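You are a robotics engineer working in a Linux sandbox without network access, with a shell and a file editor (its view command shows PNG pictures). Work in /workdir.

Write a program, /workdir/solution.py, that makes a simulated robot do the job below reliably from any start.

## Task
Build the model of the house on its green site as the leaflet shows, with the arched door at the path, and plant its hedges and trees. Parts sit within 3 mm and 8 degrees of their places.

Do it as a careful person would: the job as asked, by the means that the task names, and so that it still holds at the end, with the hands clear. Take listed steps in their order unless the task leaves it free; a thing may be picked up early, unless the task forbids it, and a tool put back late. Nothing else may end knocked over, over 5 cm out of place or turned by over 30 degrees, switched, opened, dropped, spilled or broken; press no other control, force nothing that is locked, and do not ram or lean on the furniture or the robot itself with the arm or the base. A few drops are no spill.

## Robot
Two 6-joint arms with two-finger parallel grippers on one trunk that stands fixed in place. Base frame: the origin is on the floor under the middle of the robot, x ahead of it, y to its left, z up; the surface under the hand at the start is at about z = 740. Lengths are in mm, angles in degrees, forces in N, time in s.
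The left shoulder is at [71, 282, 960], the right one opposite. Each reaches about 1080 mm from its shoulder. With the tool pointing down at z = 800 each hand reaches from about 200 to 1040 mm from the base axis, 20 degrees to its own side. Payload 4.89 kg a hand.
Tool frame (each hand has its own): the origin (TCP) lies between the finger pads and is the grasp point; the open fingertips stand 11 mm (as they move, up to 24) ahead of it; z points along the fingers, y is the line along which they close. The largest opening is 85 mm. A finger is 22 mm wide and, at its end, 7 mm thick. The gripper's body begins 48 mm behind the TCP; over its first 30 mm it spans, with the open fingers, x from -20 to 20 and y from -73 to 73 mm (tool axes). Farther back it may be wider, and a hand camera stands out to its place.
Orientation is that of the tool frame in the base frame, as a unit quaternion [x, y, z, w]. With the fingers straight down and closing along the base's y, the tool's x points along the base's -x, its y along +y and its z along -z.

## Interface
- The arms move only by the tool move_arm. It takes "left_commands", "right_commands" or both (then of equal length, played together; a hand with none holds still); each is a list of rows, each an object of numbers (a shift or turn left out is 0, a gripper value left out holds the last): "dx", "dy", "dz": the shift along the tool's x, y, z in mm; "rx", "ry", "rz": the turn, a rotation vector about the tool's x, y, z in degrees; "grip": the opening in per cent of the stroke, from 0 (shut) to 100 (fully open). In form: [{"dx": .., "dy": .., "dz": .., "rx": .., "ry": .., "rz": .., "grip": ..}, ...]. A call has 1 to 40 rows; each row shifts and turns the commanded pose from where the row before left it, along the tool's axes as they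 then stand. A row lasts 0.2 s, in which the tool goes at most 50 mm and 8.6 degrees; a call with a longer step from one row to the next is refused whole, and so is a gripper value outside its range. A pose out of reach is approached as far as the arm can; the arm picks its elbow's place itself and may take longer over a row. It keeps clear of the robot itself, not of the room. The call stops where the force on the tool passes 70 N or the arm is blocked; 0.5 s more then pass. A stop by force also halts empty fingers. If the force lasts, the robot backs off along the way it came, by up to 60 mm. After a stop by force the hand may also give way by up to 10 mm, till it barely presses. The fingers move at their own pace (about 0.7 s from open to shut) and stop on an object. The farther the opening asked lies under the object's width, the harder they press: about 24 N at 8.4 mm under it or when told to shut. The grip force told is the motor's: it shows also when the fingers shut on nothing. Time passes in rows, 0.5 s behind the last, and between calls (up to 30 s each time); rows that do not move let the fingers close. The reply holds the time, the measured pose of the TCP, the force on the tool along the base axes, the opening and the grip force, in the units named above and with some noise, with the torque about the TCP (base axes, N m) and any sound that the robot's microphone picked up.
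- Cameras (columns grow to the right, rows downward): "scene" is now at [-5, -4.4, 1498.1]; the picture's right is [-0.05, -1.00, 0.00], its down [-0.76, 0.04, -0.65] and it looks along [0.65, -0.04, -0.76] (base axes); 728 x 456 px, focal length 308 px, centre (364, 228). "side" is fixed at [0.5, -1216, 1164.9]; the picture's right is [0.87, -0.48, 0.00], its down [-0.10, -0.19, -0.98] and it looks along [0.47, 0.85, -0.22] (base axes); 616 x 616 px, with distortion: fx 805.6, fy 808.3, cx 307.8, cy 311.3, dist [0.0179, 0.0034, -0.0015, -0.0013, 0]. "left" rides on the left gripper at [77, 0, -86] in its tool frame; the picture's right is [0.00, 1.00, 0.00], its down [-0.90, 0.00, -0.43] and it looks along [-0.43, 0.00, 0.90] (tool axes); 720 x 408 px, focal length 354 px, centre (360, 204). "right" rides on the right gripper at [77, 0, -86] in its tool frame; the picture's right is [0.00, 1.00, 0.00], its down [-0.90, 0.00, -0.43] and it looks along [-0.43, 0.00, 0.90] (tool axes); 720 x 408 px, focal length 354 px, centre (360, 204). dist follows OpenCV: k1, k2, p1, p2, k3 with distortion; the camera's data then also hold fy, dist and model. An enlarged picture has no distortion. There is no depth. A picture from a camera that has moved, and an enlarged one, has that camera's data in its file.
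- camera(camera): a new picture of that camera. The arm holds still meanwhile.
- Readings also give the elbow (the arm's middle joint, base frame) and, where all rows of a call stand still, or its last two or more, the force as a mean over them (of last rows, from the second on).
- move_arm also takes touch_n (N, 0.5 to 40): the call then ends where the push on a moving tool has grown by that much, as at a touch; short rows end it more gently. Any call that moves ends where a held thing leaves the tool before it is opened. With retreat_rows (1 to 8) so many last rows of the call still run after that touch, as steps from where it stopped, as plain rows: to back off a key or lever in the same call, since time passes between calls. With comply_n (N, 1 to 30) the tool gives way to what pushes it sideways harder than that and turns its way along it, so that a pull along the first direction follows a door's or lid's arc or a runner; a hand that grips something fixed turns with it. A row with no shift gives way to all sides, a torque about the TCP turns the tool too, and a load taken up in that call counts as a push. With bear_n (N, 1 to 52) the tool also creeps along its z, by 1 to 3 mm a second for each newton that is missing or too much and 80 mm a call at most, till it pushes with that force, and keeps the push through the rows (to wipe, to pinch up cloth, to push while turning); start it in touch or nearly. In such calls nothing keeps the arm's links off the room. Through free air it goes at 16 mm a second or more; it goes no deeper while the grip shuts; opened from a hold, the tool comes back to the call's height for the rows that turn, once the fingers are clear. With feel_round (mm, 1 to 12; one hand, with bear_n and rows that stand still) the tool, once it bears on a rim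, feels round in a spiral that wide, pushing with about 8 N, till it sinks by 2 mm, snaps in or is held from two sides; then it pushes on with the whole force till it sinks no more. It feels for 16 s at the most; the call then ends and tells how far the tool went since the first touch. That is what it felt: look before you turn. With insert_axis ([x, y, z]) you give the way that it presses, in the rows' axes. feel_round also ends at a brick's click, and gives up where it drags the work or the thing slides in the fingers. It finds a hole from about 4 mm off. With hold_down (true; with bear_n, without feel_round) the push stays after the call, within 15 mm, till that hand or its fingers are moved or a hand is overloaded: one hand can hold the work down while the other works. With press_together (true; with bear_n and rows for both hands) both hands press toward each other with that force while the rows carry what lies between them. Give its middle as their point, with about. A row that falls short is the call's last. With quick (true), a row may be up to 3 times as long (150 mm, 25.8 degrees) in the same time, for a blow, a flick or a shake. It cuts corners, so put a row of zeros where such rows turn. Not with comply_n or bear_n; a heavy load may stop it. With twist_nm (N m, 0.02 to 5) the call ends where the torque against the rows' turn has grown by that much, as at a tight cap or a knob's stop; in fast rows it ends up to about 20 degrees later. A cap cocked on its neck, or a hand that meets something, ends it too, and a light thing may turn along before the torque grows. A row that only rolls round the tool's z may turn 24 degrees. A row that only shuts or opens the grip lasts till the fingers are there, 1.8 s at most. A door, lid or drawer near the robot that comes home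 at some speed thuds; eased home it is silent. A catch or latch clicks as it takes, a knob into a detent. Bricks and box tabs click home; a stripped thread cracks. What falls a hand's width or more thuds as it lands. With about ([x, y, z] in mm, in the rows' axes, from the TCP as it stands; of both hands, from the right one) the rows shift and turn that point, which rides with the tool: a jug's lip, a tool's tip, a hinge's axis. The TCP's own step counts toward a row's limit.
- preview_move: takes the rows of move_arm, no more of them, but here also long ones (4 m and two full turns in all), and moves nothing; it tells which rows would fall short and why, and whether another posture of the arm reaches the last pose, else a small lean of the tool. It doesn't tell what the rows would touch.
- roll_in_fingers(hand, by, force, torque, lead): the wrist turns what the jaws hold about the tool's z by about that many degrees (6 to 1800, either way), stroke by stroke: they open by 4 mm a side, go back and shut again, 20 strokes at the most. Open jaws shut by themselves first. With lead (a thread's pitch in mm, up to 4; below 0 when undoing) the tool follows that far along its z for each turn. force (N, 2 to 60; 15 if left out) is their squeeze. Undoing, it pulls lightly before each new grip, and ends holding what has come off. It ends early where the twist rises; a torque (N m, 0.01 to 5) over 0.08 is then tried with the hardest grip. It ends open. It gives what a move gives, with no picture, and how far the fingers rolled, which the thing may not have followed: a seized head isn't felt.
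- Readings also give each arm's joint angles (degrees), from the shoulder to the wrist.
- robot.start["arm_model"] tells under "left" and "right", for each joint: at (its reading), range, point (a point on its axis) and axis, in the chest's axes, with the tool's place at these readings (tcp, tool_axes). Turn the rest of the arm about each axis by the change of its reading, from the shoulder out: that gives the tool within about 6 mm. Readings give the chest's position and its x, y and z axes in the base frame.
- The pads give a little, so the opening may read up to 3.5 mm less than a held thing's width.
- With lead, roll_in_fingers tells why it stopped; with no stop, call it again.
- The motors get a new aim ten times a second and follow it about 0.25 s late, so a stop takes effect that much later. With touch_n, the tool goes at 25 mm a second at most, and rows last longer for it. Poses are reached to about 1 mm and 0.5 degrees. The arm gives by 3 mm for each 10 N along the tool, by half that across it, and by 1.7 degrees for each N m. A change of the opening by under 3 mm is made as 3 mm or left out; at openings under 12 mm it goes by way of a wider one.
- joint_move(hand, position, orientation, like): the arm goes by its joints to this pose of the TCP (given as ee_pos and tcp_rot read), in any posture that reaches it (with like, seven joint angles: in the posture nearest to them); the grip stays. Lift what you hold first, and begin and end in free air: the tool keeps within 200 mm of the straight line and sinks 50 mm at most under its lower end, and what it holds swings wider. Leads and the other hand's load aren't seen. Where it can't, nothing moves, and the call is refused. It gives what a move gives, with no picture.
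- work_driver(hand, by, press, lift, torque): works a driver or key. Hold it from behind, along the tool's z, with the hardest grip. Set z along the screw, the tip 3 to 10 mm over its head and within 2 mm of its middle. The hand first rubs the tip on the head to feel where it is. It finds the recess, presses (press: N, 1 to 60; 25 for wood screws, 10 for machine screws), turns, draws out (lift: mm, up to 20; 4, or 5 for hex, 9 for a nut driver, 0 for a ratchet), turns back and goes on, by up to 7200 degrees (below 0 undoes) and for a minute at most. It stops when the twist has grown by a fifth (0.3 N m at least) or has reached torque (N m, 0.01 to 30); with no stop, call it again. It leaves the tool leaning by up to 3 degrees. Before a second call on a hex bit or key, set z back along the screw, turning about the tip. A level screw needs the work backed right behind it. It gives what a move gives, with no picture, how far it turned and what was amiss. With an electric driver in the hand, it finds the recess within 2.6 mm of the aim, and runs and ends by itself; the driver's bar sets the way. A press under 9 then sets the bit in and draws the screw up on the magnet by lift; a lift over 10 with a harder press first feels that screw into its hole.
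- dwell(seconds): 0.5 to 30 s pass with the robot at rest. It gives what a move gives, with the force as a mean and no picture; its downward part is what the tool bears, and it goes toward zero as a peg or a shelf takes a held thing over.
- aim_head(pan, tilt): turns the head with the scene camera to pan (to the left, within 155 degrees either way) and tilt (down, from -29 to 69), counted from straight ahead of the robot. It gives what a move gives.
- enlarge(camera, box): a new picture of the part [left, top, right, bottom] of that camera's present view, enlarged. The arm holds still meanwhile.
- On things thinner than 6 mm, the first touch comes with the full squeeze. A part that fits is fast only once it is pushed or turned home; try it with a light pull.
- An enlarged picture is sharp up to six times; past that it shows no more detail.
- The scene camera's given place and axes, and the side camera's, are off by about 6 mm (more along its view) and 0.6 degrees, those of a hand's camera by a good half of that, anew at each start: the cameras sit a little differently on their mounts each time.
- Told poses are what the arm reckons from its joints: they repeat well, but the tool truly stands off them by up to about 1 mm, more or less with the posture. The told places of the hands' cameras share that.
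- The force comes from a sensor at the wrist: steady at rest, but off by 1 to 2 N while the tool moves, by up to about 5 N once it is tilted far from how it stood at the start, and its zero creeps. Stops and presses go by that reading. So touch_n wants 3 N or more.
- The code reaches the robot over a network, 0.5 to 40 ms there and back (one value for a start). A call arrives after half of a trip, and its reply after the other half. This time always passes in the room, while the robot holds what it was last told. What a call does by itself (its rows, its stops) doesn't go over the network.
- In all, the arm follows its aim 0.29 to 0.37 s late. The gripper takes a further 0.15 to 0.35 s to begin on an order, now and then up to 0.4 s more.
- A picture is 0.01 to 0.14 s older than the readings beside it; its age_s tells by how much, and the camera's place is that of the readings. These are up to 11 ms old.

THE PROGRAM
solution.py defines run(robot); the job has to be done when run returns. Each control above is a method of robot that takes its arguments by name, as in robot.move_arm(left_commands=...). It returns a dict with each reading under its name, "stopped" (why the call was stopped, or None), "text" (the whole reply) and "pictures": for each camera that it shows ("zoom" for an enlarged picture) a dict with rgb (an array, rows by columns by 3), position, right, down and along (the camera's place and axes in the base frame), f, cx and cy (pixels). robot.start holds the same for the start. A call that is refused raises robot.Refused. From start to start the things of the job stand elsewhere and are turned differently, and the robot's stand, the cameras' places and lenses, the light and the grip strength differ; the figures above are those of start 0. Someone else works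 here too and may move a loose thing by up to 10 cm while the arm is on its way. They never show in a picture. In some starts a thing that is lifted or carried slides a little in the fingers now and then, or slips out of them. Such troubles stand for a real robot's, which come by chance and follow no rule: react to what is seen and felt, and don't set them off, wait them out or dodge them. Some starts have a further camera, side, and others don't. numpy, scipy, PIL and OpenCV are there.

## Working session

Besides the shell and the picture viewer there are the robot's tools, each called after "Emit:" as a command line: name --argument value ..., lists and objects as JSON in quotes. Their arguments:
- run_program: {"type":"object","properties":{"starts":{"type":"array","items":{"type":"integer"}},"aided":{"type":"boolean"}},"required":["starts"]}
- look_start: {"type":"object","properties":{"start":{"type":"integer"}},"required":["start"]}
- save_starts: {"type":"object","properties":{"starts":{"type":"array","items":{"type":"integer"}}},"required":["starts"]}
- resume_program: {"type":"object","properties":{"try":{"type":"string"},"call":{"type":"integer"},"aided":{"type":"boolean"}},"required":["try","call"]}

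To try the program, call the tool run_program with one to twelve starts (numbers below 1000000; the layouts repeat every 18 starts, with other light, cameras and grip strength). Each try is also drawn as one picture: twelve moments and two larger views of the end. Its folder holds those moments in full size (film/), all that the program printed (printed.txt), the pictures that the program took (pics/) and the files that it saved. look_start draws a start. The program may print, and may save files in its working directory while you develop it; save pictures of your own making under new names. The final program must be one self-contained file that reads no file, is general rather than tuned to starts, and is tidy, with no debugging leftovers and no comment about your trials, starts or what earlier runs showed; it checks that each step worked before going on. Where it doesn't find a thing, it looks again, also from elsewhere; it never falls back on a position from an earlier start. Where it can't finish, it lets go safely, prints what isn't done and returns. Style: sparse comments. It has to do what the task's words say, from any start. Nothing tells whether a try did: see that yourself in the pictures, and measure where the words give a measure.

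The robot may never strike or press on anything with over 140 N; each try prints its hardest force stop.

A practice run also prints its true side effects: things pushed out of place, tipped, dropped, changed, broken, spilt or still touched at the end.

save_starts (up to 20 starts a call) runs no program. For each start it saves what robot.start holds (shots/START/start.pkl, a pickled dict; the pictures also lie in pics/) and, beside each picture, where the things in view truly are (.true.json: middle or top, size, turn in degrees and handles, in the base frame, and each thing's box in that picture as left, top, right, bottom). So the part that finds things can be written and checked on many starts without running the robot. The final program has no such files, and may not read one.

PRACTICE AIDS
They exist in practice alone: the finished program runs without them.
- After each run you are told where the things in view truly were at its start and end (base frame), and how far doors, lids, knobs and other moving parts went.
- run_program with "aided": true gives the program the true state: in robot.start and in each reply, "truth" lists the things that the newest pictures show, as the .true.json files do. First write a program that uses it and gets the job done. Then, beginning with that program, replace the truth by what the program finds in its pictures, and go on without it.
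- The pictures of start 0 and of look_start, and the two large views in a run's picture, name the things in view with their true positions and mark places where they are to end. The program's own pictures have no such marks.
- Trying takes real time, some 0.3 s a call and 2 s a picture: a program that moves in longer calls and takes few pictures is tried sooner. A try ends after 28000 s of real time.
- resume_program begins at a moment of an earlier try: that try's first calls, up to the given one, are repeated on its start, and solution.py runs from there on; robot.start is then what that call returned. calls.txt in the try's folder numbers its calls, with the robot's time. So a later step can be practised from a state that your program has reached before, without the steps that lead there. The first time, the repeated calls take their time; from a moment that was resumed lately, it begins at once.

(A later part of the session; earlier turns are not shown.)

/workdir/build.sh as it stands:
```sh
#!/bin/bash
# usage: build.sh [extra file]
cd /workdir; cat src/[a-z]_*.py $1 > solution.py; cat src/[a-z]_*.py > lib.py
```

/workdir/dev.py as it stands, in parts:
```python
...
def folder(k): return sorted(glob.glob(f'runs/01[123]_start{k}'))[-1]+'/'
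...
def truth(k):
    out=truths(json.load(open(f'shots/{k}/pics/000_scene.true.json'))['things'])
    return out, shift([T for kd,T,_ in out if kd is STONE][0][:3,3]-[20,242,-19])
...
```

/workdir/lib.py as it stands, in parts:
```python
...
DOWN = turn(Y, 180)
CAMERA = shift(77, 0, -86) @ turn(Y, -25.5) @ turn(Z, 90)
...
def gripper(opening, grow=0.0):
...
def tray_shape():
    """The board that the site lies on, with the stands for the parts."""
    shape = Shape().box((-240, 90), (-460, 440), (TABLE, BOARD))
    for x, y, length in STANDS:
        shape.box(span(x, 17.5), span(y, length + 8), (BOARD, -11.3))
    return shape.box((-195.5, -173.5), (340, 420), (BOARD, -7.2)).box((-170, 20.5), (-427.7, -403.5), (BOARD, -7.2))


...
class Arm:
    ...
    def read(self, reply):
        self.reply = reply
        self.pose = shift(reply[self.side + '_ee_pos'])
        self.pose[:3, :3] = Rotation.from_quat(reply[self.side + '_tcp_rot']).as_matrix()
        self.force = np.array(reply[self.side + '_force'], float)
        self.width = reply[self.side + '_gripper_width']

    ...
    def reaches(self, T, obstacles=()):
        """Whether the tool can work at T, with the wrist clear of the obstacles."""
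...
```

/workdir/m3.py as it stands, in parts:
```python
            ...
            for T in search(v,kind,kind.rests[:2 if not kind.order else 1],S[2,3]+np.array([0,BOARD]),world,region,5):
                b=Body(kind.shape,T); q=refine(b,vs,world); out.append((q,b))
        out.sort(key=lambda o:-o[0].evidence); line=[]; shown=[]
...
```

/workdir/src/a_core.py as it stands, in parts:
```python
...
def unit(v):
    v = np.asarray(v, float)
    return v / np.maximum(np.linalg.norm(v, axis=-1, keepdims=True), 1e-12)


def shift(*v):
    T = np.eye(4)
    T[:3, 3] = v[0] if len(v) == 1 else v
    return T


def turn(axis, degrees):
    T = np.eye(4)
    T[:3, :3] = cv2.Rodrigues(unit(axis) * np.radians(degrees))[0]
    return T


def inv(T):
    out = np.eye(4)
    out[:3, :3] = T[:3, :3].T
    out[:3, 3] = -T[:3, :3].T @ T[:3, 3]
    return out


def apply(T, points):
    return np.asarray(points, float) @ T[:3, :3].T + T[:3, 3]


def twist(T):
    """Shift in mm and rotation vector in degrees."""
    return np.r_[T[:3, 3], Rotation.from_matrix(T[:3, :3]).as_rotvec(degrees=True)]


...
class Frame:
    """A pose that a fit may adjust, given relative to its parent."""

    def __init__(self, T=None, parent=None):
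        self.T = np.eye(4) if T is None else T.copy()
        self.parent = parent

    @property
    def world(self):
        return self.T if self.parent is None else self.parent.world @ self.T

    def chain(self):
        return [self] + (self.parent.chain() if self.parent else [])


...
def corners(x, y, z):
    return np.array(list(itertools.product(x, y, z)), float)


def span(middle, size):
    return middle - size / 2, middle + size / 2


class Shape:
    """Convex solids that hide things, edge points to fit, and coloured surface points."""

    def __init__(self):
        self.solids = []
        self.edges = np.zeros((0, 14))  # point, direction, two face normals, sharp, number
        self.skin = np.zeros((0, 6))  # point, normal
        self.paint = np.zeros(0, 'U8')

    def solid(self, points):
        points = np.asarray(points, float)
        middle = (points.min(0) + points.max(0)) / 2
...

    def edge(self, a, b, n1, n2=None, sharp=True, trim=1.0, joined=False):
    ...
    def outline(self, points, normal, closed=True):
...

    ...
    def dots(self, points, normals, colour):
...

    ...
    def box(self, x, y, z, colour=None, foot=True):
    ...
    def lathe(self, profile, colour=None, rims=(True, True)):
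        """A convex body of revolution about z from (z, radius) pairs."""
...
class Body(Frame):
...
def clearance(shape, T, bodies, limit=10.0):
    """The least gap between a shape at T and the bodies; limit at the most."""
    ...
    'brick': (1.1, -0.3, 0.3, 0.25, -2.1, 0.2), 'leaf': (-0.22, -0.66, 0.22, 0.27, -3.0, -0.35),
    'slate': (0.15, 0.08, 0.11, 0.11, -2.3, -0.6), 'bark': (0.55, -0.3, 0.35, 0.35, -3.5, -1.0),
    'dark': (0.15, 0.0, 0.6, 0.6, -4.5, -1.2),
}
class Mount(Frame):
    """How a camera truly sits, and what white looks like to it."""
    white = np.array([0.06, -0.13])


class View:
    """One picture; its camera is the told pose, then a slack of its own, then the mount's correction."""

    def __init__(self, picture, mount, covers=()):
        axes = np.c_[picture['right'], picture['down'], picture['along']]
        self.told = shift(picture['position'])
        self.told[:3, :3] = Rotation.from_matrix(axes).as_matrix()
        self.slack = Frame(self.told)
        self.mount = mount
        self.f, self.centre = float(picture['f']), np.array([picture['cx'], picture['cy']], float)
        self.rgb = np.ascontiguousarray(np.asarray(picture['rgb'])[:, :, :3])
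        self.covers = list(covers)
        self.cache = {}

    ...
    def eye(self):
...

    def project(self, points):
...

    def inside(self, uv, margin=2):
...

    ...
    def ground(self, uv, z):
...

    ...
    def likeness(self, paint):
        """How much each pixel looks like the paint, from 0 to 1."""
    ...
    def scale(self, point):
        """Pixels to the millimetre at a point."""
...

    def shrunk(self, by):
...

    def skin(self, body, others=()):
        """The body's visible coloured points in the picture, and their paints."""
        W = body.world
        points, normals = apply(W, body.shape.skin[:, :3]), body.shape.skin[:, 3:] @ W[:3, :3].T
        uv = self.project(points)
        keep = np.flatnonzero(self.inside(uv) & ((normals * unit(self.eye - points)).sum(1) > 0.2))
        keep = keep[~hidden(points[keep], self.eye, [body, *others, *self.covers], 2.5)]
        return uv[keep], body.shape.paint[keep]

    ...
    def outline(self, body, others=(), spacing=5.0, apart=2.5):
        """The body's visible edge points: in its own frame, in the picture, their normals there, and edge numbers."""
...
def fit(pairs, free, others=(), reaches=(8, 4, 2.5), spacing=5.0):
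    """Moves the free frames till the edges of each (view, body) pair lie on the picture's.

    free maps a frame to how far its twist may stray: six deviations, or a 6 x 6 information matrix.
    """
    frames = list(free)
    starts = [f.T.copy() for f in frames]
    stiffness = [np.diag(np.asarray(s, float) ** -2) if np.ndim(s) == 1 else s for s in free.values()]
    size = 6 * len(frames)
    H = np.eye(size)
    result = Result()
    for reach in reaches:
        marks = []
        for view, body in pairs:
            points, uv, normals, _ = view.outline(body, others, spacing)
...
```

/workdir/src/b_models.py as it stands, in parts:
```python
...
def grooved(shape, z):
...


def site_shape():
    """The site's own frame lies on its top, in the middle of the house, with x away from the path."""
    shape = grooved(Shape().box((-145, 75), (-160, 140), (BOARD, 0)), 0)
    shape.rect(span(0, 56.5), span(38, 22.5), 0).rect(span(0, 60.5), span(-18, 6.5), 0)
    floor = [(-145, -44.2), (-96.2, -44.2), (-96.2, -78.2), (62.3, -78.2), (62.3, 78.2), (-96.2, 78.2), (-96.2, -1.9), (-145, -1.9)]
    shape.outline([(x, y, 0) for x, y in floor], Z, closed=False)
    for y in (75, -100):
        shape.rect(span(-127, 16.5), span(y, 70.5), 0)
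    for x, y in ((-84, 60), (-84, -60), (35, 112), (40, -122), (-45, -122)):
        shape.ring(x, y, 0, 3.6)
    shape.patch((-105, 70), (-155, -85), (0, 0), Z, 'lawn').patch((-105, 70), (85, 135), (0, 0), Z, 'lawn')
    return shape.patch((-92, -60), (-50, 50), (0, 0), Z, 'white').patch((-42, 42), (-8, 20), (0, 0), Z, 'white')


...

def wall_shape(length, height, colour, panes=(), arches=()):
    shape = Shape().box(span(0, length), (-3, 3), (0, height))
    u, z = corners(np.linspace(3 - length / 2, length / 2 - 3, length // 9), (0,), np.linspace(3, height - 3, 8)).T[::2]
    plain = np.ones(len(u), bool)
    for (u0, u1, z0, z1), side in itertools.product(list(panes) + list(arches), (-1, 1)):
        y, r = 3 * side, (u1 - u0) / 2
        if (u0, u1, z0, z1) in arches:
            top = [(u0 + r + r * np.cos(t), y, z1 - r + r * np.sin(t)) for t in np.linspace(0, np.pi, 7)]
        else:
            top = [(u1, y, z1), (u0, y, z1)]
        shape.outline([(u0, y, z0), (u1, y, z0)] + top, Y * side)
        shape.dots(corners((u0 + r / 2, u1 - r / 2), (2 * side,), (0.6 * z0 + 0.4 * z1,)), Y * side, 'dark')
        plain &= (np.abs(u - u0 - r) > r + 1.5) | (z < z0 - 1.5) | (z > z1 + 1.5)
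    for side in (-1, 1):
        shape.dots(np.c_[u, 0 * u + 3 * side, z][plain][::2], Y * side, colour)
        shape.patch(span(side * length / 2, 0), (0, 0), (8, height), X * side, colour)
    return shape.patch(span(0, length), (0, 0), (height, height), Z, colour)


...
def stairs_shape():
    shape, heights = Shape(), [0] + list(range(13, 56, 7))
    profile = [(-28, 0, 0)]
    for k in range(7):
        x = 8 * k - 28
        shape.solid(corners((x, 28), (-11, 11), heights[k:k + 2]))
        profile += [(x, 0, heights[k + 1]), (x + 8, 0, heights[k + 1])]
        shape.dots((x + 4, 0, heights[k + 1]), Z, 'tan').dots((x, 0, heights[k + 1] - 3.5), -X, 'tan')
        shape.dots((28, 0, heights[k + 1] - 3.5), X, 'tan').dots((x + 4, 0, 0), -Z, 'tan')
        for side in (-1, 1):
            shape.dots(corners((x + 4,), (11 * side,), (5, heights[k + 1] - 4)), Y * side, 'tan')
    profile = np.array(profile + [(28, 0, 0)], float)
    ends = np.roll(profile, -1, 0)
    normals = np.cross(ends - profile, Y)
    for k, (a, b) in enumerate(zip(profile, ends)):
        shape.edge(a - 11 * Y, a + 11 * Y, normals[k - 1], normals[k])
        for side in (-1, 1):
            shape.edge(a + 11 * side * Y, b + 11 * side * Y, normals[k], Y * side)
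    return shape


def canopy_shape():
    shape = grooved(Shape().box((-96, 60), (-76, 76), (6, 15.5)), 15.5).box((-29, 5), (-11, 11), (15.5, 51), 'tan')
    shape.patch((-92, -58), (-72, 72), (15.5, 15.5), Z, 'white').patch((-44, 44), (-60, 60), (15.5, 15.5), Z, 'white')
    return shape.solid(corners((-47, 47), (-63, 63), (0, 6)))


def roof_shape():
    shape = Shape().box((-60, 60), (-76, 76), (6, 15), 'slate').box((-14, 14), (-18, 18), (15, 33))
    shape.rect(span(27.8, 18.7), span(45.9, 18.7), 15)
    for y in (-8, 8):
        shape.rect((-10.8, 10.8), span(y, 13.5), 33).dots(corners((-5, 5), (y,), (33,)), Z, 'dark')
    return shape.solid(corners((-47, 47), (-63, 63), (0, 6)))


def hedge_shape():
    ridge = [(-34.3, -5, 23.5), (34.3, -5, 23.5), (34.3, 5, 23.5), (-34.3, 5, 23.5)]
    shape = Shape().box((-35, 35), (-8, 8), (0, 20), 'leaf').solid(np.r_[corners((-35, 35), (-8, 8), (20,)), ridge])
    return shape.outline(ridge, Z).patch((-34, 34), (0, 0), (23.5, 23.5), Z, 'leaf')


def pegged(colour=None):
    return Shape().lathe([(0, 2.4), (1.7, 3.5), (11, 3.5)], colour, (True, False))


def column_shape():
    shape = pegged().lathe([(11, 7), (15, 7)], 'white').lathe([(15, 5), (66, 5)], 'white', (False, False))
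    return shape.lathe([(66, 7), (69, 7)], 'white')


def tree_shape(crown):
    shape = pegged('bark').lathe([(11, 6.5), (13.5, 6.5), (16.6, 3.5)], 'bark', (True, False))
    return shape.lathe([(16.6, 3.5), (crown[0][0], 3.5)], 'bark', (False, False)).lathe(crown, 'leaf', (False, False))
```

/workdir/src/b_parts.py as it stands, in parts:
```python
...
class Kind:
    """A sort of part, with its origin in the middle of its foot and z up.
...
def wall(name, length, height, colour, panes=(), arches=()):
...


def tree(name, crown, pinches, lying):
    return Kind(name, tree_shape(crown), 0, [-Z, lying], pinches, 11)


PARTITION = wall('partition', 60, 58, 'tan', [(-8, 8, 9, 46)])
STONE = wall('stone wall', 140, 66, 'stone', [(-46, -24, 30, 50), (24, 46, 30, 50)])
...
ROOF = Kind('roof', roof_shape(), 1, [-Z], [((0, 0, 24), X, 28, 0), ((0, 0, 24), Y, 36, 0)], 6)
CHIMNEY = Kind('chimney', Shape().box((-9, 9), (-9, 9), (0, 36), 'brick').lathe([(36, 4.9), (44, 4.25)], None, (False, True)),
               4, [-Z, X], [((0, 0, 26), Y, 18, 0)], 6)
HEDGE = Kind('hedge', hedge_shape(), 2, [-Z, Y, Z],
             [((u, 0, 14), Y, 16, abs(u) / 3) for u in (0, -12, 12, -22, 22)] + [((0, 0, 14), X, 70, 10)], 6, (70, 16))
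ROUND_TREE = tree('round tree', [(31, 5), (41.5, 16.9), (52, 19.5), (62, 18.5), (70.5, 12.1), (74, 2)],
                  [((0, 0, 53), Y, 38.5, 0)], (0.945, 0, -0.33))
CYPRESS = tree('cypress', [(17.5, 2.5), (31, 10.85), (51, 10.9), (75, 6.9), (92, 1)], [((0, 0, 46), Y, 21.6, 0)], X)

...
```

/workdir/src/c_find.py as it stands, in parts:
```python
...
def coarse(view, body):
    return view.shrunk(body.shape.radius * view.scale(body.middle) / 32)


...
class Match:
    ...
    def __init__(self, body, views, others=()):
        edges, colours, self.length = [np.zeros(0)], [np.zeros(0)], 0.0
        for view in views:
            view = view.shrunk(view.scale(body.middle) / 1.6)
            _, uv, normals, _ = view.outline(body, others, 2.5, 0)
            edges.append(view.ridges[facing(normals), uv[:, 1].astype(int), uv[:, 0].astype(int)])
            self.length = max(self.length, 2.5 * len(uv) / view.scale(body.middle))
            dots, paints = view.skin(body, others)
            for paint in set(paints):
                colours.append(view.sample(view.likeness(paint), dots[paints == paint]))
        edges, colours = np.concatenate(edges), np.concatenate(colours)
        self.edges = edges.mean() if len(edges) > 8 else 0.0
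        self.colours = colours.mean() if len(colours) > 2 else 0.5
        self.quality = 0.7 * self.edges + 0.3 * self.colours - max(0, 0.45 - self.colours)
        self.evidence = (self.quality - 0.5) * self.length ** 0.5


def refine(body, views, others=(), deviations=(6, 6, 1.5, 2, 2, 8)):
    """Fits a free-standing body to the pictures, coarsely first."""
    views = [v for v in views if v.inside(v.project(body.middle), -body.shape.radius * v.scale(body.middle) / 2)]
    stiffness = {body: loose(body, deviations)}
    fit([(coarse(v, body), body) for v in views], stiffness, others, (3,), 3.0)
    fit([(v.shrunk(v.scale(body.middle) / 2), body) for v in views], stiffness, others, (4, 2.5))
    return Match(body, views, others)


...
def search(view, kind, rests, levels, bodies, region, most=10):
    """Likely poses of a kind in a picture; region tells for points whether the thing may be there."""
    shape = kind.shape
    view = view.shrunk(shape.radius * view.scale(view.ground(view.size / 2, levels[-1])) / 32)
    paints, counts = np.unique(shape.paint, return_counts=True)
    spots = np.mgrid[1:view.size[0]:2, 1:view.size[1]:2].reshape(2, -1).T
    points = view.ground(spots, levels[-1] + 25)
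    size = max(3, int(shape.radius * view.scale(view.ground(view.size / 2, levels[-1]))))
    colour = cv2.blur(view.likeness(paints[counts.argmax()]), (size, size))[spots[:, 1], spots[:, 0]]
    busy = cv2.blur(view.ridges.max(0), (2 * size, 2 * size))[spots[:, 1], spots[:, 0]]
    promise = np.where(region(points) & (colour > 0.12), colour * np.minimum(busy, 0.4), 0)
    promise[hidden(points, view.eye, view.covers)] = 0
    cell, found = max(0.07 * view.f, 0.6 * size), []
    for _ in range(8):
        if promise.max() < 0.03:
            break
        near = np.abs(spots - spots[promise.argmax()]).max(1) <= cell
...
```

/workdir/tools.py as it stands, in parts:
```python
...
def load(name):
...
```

View /workdir/v/a.png

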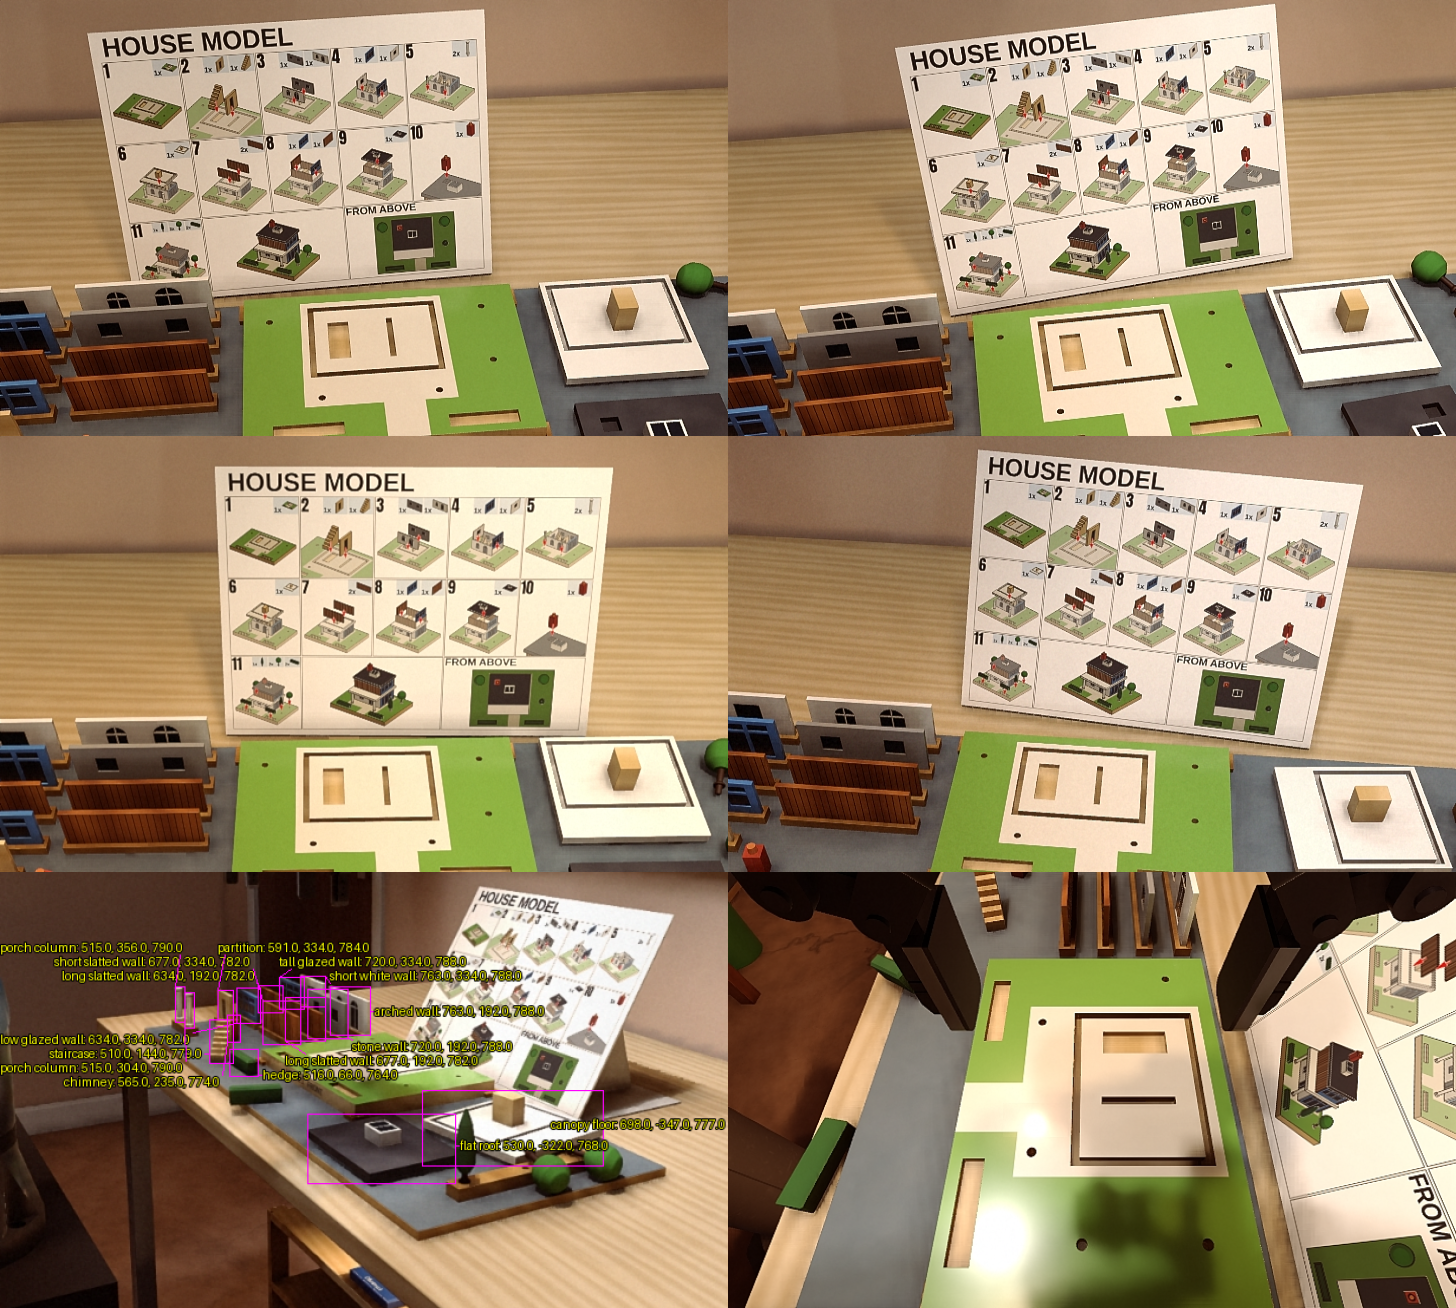

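```bash
cd /workdir; cat > t.py <<'E'
from dev import *
from scipy.optimize import least_squares
stats,cal=pickle.load(open('colours.pkl','rb'))
obs={1:[(88,33),(484,9),(492,273),None],2:[(896-728,47),(1276-728,4),(1292-728,256),(951-728,314)],5:[(215,467-436),(613,468-436),(586,735-436),(226,734-436)],8:[(979-728,450-436),(1362-728,486-436),(1309-728,747-436),(961-728,705-436)]}
vs={k:View(load(folder(k)+'S3'),Mount(cal[k])) for k in obs}
def res(p):
    W,H,lean=p[:3]; out=[]
    for i,(k,c) in enumerate(obs.items()):
        x,y,yaw=p[3+3*i:6+3*i]; T=shift(x,y,742)@turn(Z,yaw)@turn(Y,lean)
        P=apply(T,[(0,W/2,H),(0,-W/2,H),(0,-W/2,0),(0,W/2,0)])
        for q,o in zip(vs[k].project(P),c):
            if o: out+=list(q-np.array(o)*[1,456/436])
    return out
r=least_squares(res,[400,300,20]+[820,0,0]*4); print(r.x,np.abs(r.fun).max())
for i,k in enumerate(obs): print(k,r.x[3+3*i:6+3*i]-np.r_[truth(k)[1][:2,3],0])
E
python3 t.py
```

```text
[ 421.44  300.72   29.84  825.32    8.99    1.97  838.64 -143.44    6.    817.07  -98.98   -1.56  839.35    0.66   -5.49] 1.0187173669604874
1 [125.32  58.99   1.97]
2 [138.64 -43.44   6.  ]
5 [117.07 -48.98  -1.56]
8 [139.35 -49.34  -5.49]
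```

```bash
cd /workdir; ls runs/012_start1 runs/012_start1/pics | head -70 | tr '\n' ' '; head -c 900 runs/012_start1/calls.txt; df -h . | tail -1; cat > t.py <<'E'
from dev import *
for k in range(0,18,2):
    s=pickle.load(open(f'shots/{k}/start.pkl','rb'))
    class R: start=s
    row=[]
    for side in ('left','right'):
        a=Arm(R,side); v=View(s['pictures'][side],Mount()); row+=[twist(inv(a.pose@CAMERA)@v.told),round(v.f),v.size]
    v=View(s['pictures']['scene'],Mount())
    print(k,*row,round(v.f),v.size,s['head pan, tilt'])
print([k for k in s])
E
python3 t.py
```

```text
runs/012_start1: S.json S.png S0.json S0.png S1.json S1.png S2.json S2.png S3.json S3.png S4.json S4.png calls.txt film film.png left0.json left0.png left1.json left1.png left2.json left2.png left3.json left3.png lefttop0.json lefttop0.png lefttop1.json lefttop1.png pics printed.txt right0.json right0.png right1.json right1.png right2.json right2.png right3.json right3.png righttop0.json righttop0.png righttop1.json righttop1.png solution.py  runs/012_start1/pics: 000_left.json 000_left.png 000_right.json 000_right.png 000_scene.json 000_scene.png 000_side.json 000_side.png 004_scene.json 004_scene.png 005_zoom.json 005_zoom.png 006_zoom.json 006_zoom.png 007_zoom.json 007_zoom.png 008_zoom.json 008_zoom.png 009_zoom.json 009_zoom.png 012_left.json 012_left.png 014_left.json 014_left.png 017_left.json 1 2.9 s move_arm
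2 6.6 s move_arm
3 6.7 s camera
4 6.7 s enlarge
5 6.7 s enlarge
6 6.8 s enlarge
7 6.8 s enlarge
8 6.9 s enlarge
9 11.8 s move_arm
10 11.8 s camera
11 15.1 s move_arm
12 15.1 s camera
13 17.4 s move_arm
14 17.5 s camera
15 21.4 s move_arm
16 21.4 s camera
17 24.7 s move_arm
18 24.7 s camera
19 27.4 s move_arm
20 27.5 s camera
21 30.8 s move_arm
22 35.1 s move_arm
23 35.1 s camera
24 38.4 s move_arm
25 38.4 s camera
26 40.8 s move_arm
27 40.8 s camera
28 44.7 s move_arm
29 44.7 s camera
30 48.0 s move_arm
31 48.0 s camera
32 50.8 s move_arm
33 50.8 s camera
34 53.7 s move_arm
/dev/vda        252G  2.1G   80G   3% /
0 [-0.6   0.18 -0.14  0.01  0.03 -0.03] 354 [720 408] [-0.7   0.19  0.53 -0.02  0.04 -0.05] 354 [720 408] 308 [728 456] [-3.1, 49.7]
2 [ 0.8  -0.18 -0.15  0.12  0.02  0.01] 354 [720 408] [ 0.7  -0.89  0.24  0.06  0.07  0.04] 354 [720 408] 332 [728 456] [-9.4, 49.3]
4 [ 0.8  -0.18 -0.09 -0.06  0.06 -0.05] 354 [720 408] [ 0.76 -0.76  0.13 -0.06  0.06  0.03] 354 [720 408] 311 [728 456] [2.6, 46.2]
6 [ 0.17 -0.18 -0.09  0.04  0.04 -0.09] 354 [720 408] [ 0.57 -0.58  0.28  0.04 -0.08 -0.11] 354 [720 408] 371 [728 456] [-5.1, 51.1]
8 [-0.65  0.09 -0.12  0.02  0.02 -0.02] 354 [720 408] [-0.48  0.1   0.71  0.05 -0.08  0.06] 354 [720 408] 290 [728 456] [5.6, 49.8]
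10 [ 0.45  0.81 -0.   -0.06 -0.13  0.02] 354 [720 408] [ 0.55  0.23  0.67 -0.05 -0.12 -0.03] 354 [720 408] 297 [728 456] [-4.6, 49.4]
12 [-0.6  -0.36 -0.17 -0.04 -0.05  0.02] 354 [720 408] [-0.88 -0.35  0.5  -0.04 -0.02  0.02] 354 [720 408] 317 [728 456] [-5.1, 50.2]
14 [-0.7  -0.   -0.06  0.03  0.03 -0.04] 354 [720 408] [-0.97 -0.48  0.55 -0.06  0.04 -0.04] 354 [720 408] 376 [728 456] [3.5, 49.2]
16 [ 0.5   0.81  0.39  0.01 -0.02 -0.01] 354 [720 408] [ 0.9   0.37  0.78 -0.03 -0.03 -0.02] 354 [720 408] 360 [728 456] [-6.0, 50.4]
['stopped', 'text', 'clock', 'left_ee_pos', 'left_tcp_rot', 'left_force', 'left_wrist_torque', 'left_gripper_width', 'left_finger_force', 'left_joint angles', 'left_elbow', 'right_ee_pos', 'right_tcp_rot', 'right_force', 'right_wrist_torque', 'right_gripper_width', 'right_finger_force', 'right_joint angles', 'right_elbow', 'chest position', 'chest axes', 'head pan, tilt', 'pictures', 'arm_model']
```

```bash
cd /workdir; python3 - <<'E'
p='src/a_core.py'; s=open(p).read()
def rep(a,b,n=1):
    global s
    assert s.count(a)>=1,a
    s=s.replace(a,b)
rep('''    """A pose that a fit may adjust, given relative to its parent."""

    def __init__(self, T=None, parent=None):
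        self.T = np.eye(4) if T is None else T.copy()
        self.parent = parent
''','''    """A pose that a fit may adjust, given relative to its parent; a fit draws it toward its anchor."""

    def __init__(self, T=None, parent=None):
        self.T = np.eye(4) if T is None else T.copy()
        self.parent = parent
        self.anchor = None
''')
rep('''    def __init__(self):
        self.solids = []
''','''    def __init__(self, colour=None):
        self.colour = colour
        self.solids = []
''')
rep("""'bark': (0.55, -0.3, 0.35, 0.35, -3.5, -1.0),
    'dark': (0.15, 0.0, 0.6, 0.6, -4.5, -1.2),""","""'bark': (0.75, -0.27, 0.3, 0.3, -3.3, -1.0),
    'crown': (-0.44, -0.88, 0.2, 0.27, -2.4, -0.2), 'dark': (0.15, 0.0, 0.6, 0.6, -4.5, -1.2),""")
rep('''    white = np.array([0.06, -0.13])
''','''
    def __init__(self, T=None):
        super().__init__(T)
        self.anchor = np.eye(4)
        self.white = np.array([0.06, -0.13])
''')
rep('''    def __init__(self, picture, mount, covers=()):
        axes = np.c_[picture['right'], picture['down'], picture['along']]
        self.told = shift(picture['position'])
        self.told[:3, :3] = Rotation.from_matrix(axes).as_matrix()
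        self.slack = Frame(self.told)
        self.mount = mount
''','''    def __init__(self, picture, mount, covers=(), play=(0.3, 0.03)):
        told = shift(picture['position'])
        told[:3, :3] = Rotation.from_matrix(np.c_[picture['right'], picture['down'], picture['along']]).as_matrix()
        self.slack = Frame(told)
        self.slack.anchor = told
        self.play = np.repeat(play, 3)
        self.mount = mount
''')
rep('''    starts = [f.T.copy() for f in frames]''','''    starts = [f.T.copy() if f.anchor is None else f.anchor for f in frames]''')
rep('''    def skin(self, body, others=()):''','''    def near(self, point, scale):
        """The picture with no more than so many pixels to the millimetre at a point."""
        return self.shrunk(self.scale(point) / scale)

    def shows(self, body):
        return self.inside(self.project(body.middle), -body.shape.radius * self.scale(body.middle) / 2)

    def skin(self, body, others=()):''')
open(p,'w').write(s)

p='src/b_models.py'; s=open(p).read()
rep("shape = grooved(Shape().box((-145, 75)","shape = grooved(Shape('lawn').box((-145, 75)")
rep("shape = Shape().box(span(0, length), (-3, 3), (0, height))","shape = Shape(colour).box(span(0, length), (-3, 3), (0, height))")
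rep("shape, heights = Shape(), [0]","shape, heights = Shape('tan'), [0]")
rep("grooved(Shape().box((-96, 60)","grooved(Shape('white').box((-96, 60)")
rep("shape = Shape().box((-60, 60), (-76, 76), (6, 15), 'slate')","shape = Shape('slate').box((-60, 60), (-76, 76), (6, 15), 'slate')")
rep("shape = Shape().box((-35, 35), (-8, 8), (0, 20), 'leaf')","shape = Shape('leaf').box((-35, 35), (-8, 8), (0, 20), 'leaf')")
rep('''def pegged(colour=None):
    return Shape().lathe([(0, 2.4), (1.7, 3.5), (11, 3.5)], colour, (True, False))
''','''def chimney_shape():
    return Shape('brick').box((-9, 9), (-9, 9), (0, 36), 'brick').lathe([(36, 4.9), (44, 4.25)], None, (False, True))


def pegged(colour, peg=None):
    return Shape(colour).lathe([(0, 2.4), (1.7, 3.5), (11, 3.5)], peg, (True, False))
''')
rep("shape = pegged().lathe(","shape = pegged('white').lathe(")
rep('''def tree_shape(crown):
    shape = pegged('bark').lathe(''','''def tree_shape(crown, colour):
    shape = pegged(colour, 'bark').lathe(''')
rep(".lathe(crown, 'leaf', (False, False))",".lathe(crown, colour, (False, False))")
rep('''def wall_shape(''','''def easel_shape():
    """The leaflet on its stand, with the origin under its lower edge."""
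    sheet = np.array([(0, 211, 2), (0, -211, 2), (150, -211, 262), (150, 211, 262)], float)
    normal = unit((-260, 0, 150))
    shape = Shape('white').solid(np.r_[sheet, corners((200,), (-211, 211), (0,))]).outline(sheet, normal)
    return shape.dots([(150 * s, y, 2 + 260 * s) for s in (0.2, 0.5, 0.8) for y in (-204, -120, 120, 204)], normal, 'white')


def wall_shape(''')
open(p,'w').write(s)

p='src/b_parts.py'; s=open(p).read()
rep('''def tree(name, crown, pinches, lying):
    return Kind(name, tree_shape(crown), 0, [-Z, lying], pinches, 11)
''','''def tree(name, colour, crown, pinches, lying):
    return Kind(name, tree_shape(crown, colour), 0, [-Z, lying], pinches, 11)
''')
rep('''CHIMNEY = Kind('chimney', Shape().box((-9, 9), (-9, 9), (0, 36), 'brick').lathe([(36, 4.9), (44, 4.25)], None, (False, True)),
               4, [-Z, X]''','''CHIMNEY = Kind('chimney', chimney_shape(), 4, [-Z, X]''')
rep("tree('round tree', [","tree('round tree', 'crown', [")
rep("tree('cypress', [","tree('cypress', 'leaf', [")
rep('''PARTITION = wall(''','''SITE = Kind('site', site_shape(), 1, [-Z], [], 0)
EASEL = Kind('leaflet', easel_shape(), 1, [-Z], [], 0)
PARTITION = wall(''')
open(p,'w').write(s)

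p='src/c_find.py'; s=open(p).read()
rep("    paints, counts = np.unique(shape.paint, return_counts=True)\n","")
rep("view.likeness(paints[counts.argmax()])","view.likeness(shape.colour)")
rep("    return view.shrunk(body.shape.radius * view.scale(body.middle) / 32)","    return view.near(body.middle, 32 / body.shape.radius)")
rep("view = view.shrunk(view.scale(body.middle) / 1.6)","view = view.near(body.middle, 1.6)")
rep("    views = [v for v in views if v.inside(v.project(body.middle), -body.shape.radius * v.scale(body.middle) / 2)]","    views = [v for v in views if v.shows(body)]")
rep("v.shrunk(v.scale(body.middle) / 2)","v.near(body.middle, 2)")
rep("    view = view.shrunk(shape.radius * view.scale(view.ground(view.size / 2, levels[-1])) / 32)","    view = view.near(view.ground(view.size / 2, levels[-1]), 32 / shape.radius)")
open(p,'w').write(s)
E
./build.sh; sed -i 's/q=refine(b,vs,world)/q=refine(b,vs,world,(6,6,4,8,8,8))/' m3.py; python3 m3.py 1 6 11 7
```

```text
1 slots [0.96 0.93 0.91 0.96 0.96 0.92 0.88 0.92 0.91 0.87 0.9 ]
   stairca 3.4s 0.98/0.65 e9.1 (1,2) | 0.61/0.77 e3.2 (717,145) | 0.58/0.72 e2.3 (411,37) | 0.58/0.67 e2.1 (366,56)
   canopy  3.0s 0.96/0.83 e18.9 (3,2) | 0.69/0.77 e9.6 (41,180) | 0.66/0.74 e7.8 (19,91) | 0.69/0.64 e7.4 (274,5)
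   roof    2.4s 0.97/0.73 e14.1 (1,0) | 0.94/0.73 e13.3 (1,180) | 0.68/0.74 e6.8 (19,92) | 0.59/0.63 e3.5 (22,88)
   chimney 0.8s 0.91/0.84 e5.3 (2,1) | 0.64/0.79 e2.8 (1,32) | 0.62/0.80 e2.6 (1,40) | 0.44/0.82 e0.4 (568,37)
   hedge   1.5s 0.94/0.83 e7.9 (130,44) | 0.73/0.76 e4.7 (3,8) | 0.79/0.56 e4.7 (139,87) | 0.73/0.60 e4.0 (98,88)
   round t 2.8s 0.92/0.78 e6.0 (-1,-1) | 0.90/0.88 e5.3 (-1,-1) | 0.96/0.91 e5.3 (-1,-1) | 0.94/0.78 e5.1 (-1,-1)
   cypress 2.7s 0.94/0.89 e5.4 (-1,-1) | 0.87/0.78 e4.3 (-1,-1) | 0.75/0.36 e0.6 (-1,-1) | 0.46/0.71 e0.4 (-1,-1)
6 slots [0.97 0.95 0.93 0.96 0.93 0.92 0.9  0.92 0.93 0.9  0.95]
   stairca 2.8s 0.89/0.67 e7.7 (5,18) | 0.94/0.84 e7.4 (18,175) | 0.63/0.82 e3.9 (2,167) | 0.63/0.78 e3.9 (338,12)
   canopy  2.7s 0.97/0.85 e19.5 (3,2) | 0.67/0.78 e9.0 (49,179) | 0.68/0.76 e8.7 (19,91) | 0.70/0.67 e8.1 (278,3)
   roof    2.3s 0.89/0.82 e12.9 (11,179) | 0.77/0.85 e10.3 (6,4) | 0.68/0.66 e5.8 (11,8) | 0.80/0.50 e3.6 (590,16)
   chimney 0.8s 0.91/0.94 e6.1 (1,2) | 0.63/0.84 e2.8 (1,29) | 0.66/0.76 e2.7 (2,24) | 0.79/0.50 e0.7 (131,23)
   hedge   1.5s 0.97/0.88 e9.5 (1,16) | 0.83/0.53 e5.1 (113,57) | 0.65/0.97 e4.2 (464,23) | 0.65/0.93 e4.1 (457,20)
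   round t 2.8s 0.88/0.71 e5.4 (-1,-1) | 0.88/0.81 e4.8 (-1,-1) | 0.90/0.82 e4.7 (-1,-1) | 0.80/0.72 e4.0 (-1,-1)
   cypress 3.1s 0.92/0.90 e5.3 (-1,-1) | 0.94/0.87 e5.1 (-1,-1) | 0.62/0.77 e2.3 (-1,-1) | 0.52/0.79 e1.3 (-1,-1)
11 slots [0.96 0.95 0.95 0.96 0.93 0.9  0.93 0.91 0.92 0.85 0.9 ]
   stairca 3.9s 0.91/0.61 e7.9 (4,18) | 0.74/0.86 e5.8 (8,171) | 0.80/0.92 e5.7 (753,164) | 0.69/0.79 e4.5 (158,158)
   canopy  3.1s 0.95/0.82 e17.9 (2,2) | 0.67/0.82 e9.1 (23,89) | 0.71/0.64 e7.9 (274,4) | 0.58/0.87 e7.0 (25,179)
   roof    2.5s 0.90/0.78 e12.8 (1,180) | 0.85/0.87 e12.3 (5,3) | 0.50/0.84 e3.4 (16,84) | 0.41/0.82 e1.2 (16,95)
   chimney 0.8s 0.87/0.87 e5.1 (2,3) | 0.70/0.87 e3.8 (1,24) | 0.73/0.83 e3.6 (3,17) | 0.00/0.50 e-0.0 (140,11)
   hedge   1.3s 0.95/0.91 e9.7 (1,2) | 0.97/0.85 e7.9 (223,57) | 0.68/0.97 e5.0 (435,62) | 0.68/0.98 e4.8 (470,54)
   round t 2.6s 0.90/0.93 e5.5 (-1,-1) | 0.96/0.90 e5.2 (-1,-1) | 0.93/0.94 e5.0 (-1,-1) | 0.85/0.74 e4.0 (-1,-1)
   cypress 3.0s 0.92/0.81 e4.9 (-1,-1) | 0.89/0.78 e4.2 (-1,-1) | 0.57/0.59 e1.2 (-1,-1) | 0.56/0.60 e1.1 (-1,-1)
7 slots [0.92 0.94 0.91 0.95 0.9  0.89 0.91 0.88 0.86 0.89 0.92]
   stairca 3.4s 0.93/0.52 e7.3 (1,3) | 0.67/0.92 e4.5 (384,173) | 0.65/0.70 e3.6 (19,175) | 0.64/0.72 e3.6 (35,155)
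   canopy  3.2s 0.97/0.88 e19.7 (0,0) | 0.77/0.65 e10.0 (273,1) | 0.64/0.77 e8.0 (29,90) | 0.61/0.84 e7.7 (22,88)
   roof    2.7s 0.72/0.93 e9.9 (9,6) | 0.50/0.94 e4.4 (7,177) | 0.53/0.79 e3.5 (13,99) | 0.55/0.75 e3.4 (7,105)
   chimney 0.8s 0.82/0.74 e4.4 (2,2) | 0.56/0.67 e1.4 (1,43) | 0.00/0.50 e-0.0 (144,22) | 0.00/0.50 e-0.0 (122,15)
   hedge   1.3s 0.94/0.86 e7.2 (211,4) | 0.95/0.50 e5.8 (3,3) | 0.53/0.98 e2.9 (538,13) | 0.53/0.99 e2.8 (496,4)
   round t 2.4s 0.94/0.84 e5.1 (-1,-1) | 0.87/0.70 e4.4 (-1,-1) | 0.84/0.69 e4.3 (-1,-1) | 0.84/0.76 e4.3 (-1,-1)
   cypress 3.0s 0.91/0.82 e4.7 (-1,-1) | 0.84/0.74 e3.6 (-1,-1) | 0.67/0.69 e2.6 (-1,-1) | 0.60/0.47 e1.0 (-1,-1)
```

```bash
cd /workdir; cat > t.py <<'E'
from dev import *
s=pickle.load(open(f'shots/0/start.pkl','rb'))
class R: start=s
a=Arm(R,'left'); print(a.points,a.axes,a.limits,a.pose[:3,3],a.joints,sep='\n')
print(np.linalg.norm(np.diff(a.points,axis=0),axis=1))
t=time.time()
for x in (600,800,950,1000,1200): print(x,a.reaches(shift(x,300,800)@DOWN),round(time.time()-t,3)); t=time.time()
parts,S=truth(0); bodies=[Body(k.shape,T) for k,T,_ in parts]+[Body(site_shape(),S),Body(tray_shape(),S)]
T=parts[1][1]@shift(0,0,60)@DOWN; clearance(gripper(22),T,bodies,8); t=time.time(); print(clearance(gripper(22),T,bodies,8),time.time()-t,len(gripper(22).cloud))
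E
python3 t.py
```

```text
[[  60.2  419.9  960.1]
 [  71.3  282.3  960.1]
 [ 146.2  419.8 1376.4]
 [ 516.7  449.8 1251.9]
 [ 527.   323.2 1251.9]
 [ 626.7  331.3 1151.9]]
[[ 0.    0.   -1.  ]
 [-0.08  1.    0.  ]
 [-0.08  1.    0.  ]
 [ 0.08 -1.    0.  ]
 [ 1.    0.08  0.  ]
 [ 0.    0.    1.  ]]
[[-170.  170.]
 [ -95.  112.]
 [   2.  164.]
 [ -66.  273.]
 [-170.  170.]
 [-175.  175.]]
[ 626.5  331.3 1009.7]
[ -4.6  11.6  96.9 108.5  90.   -4.6]
[138.05 444.77 392.01 127.02 141.44]
600 True 0.002
800 True 0.002
950 True 0.003
1000 False 0.006
1200 False 0.005
8 0.0035097599029541016 2403
```

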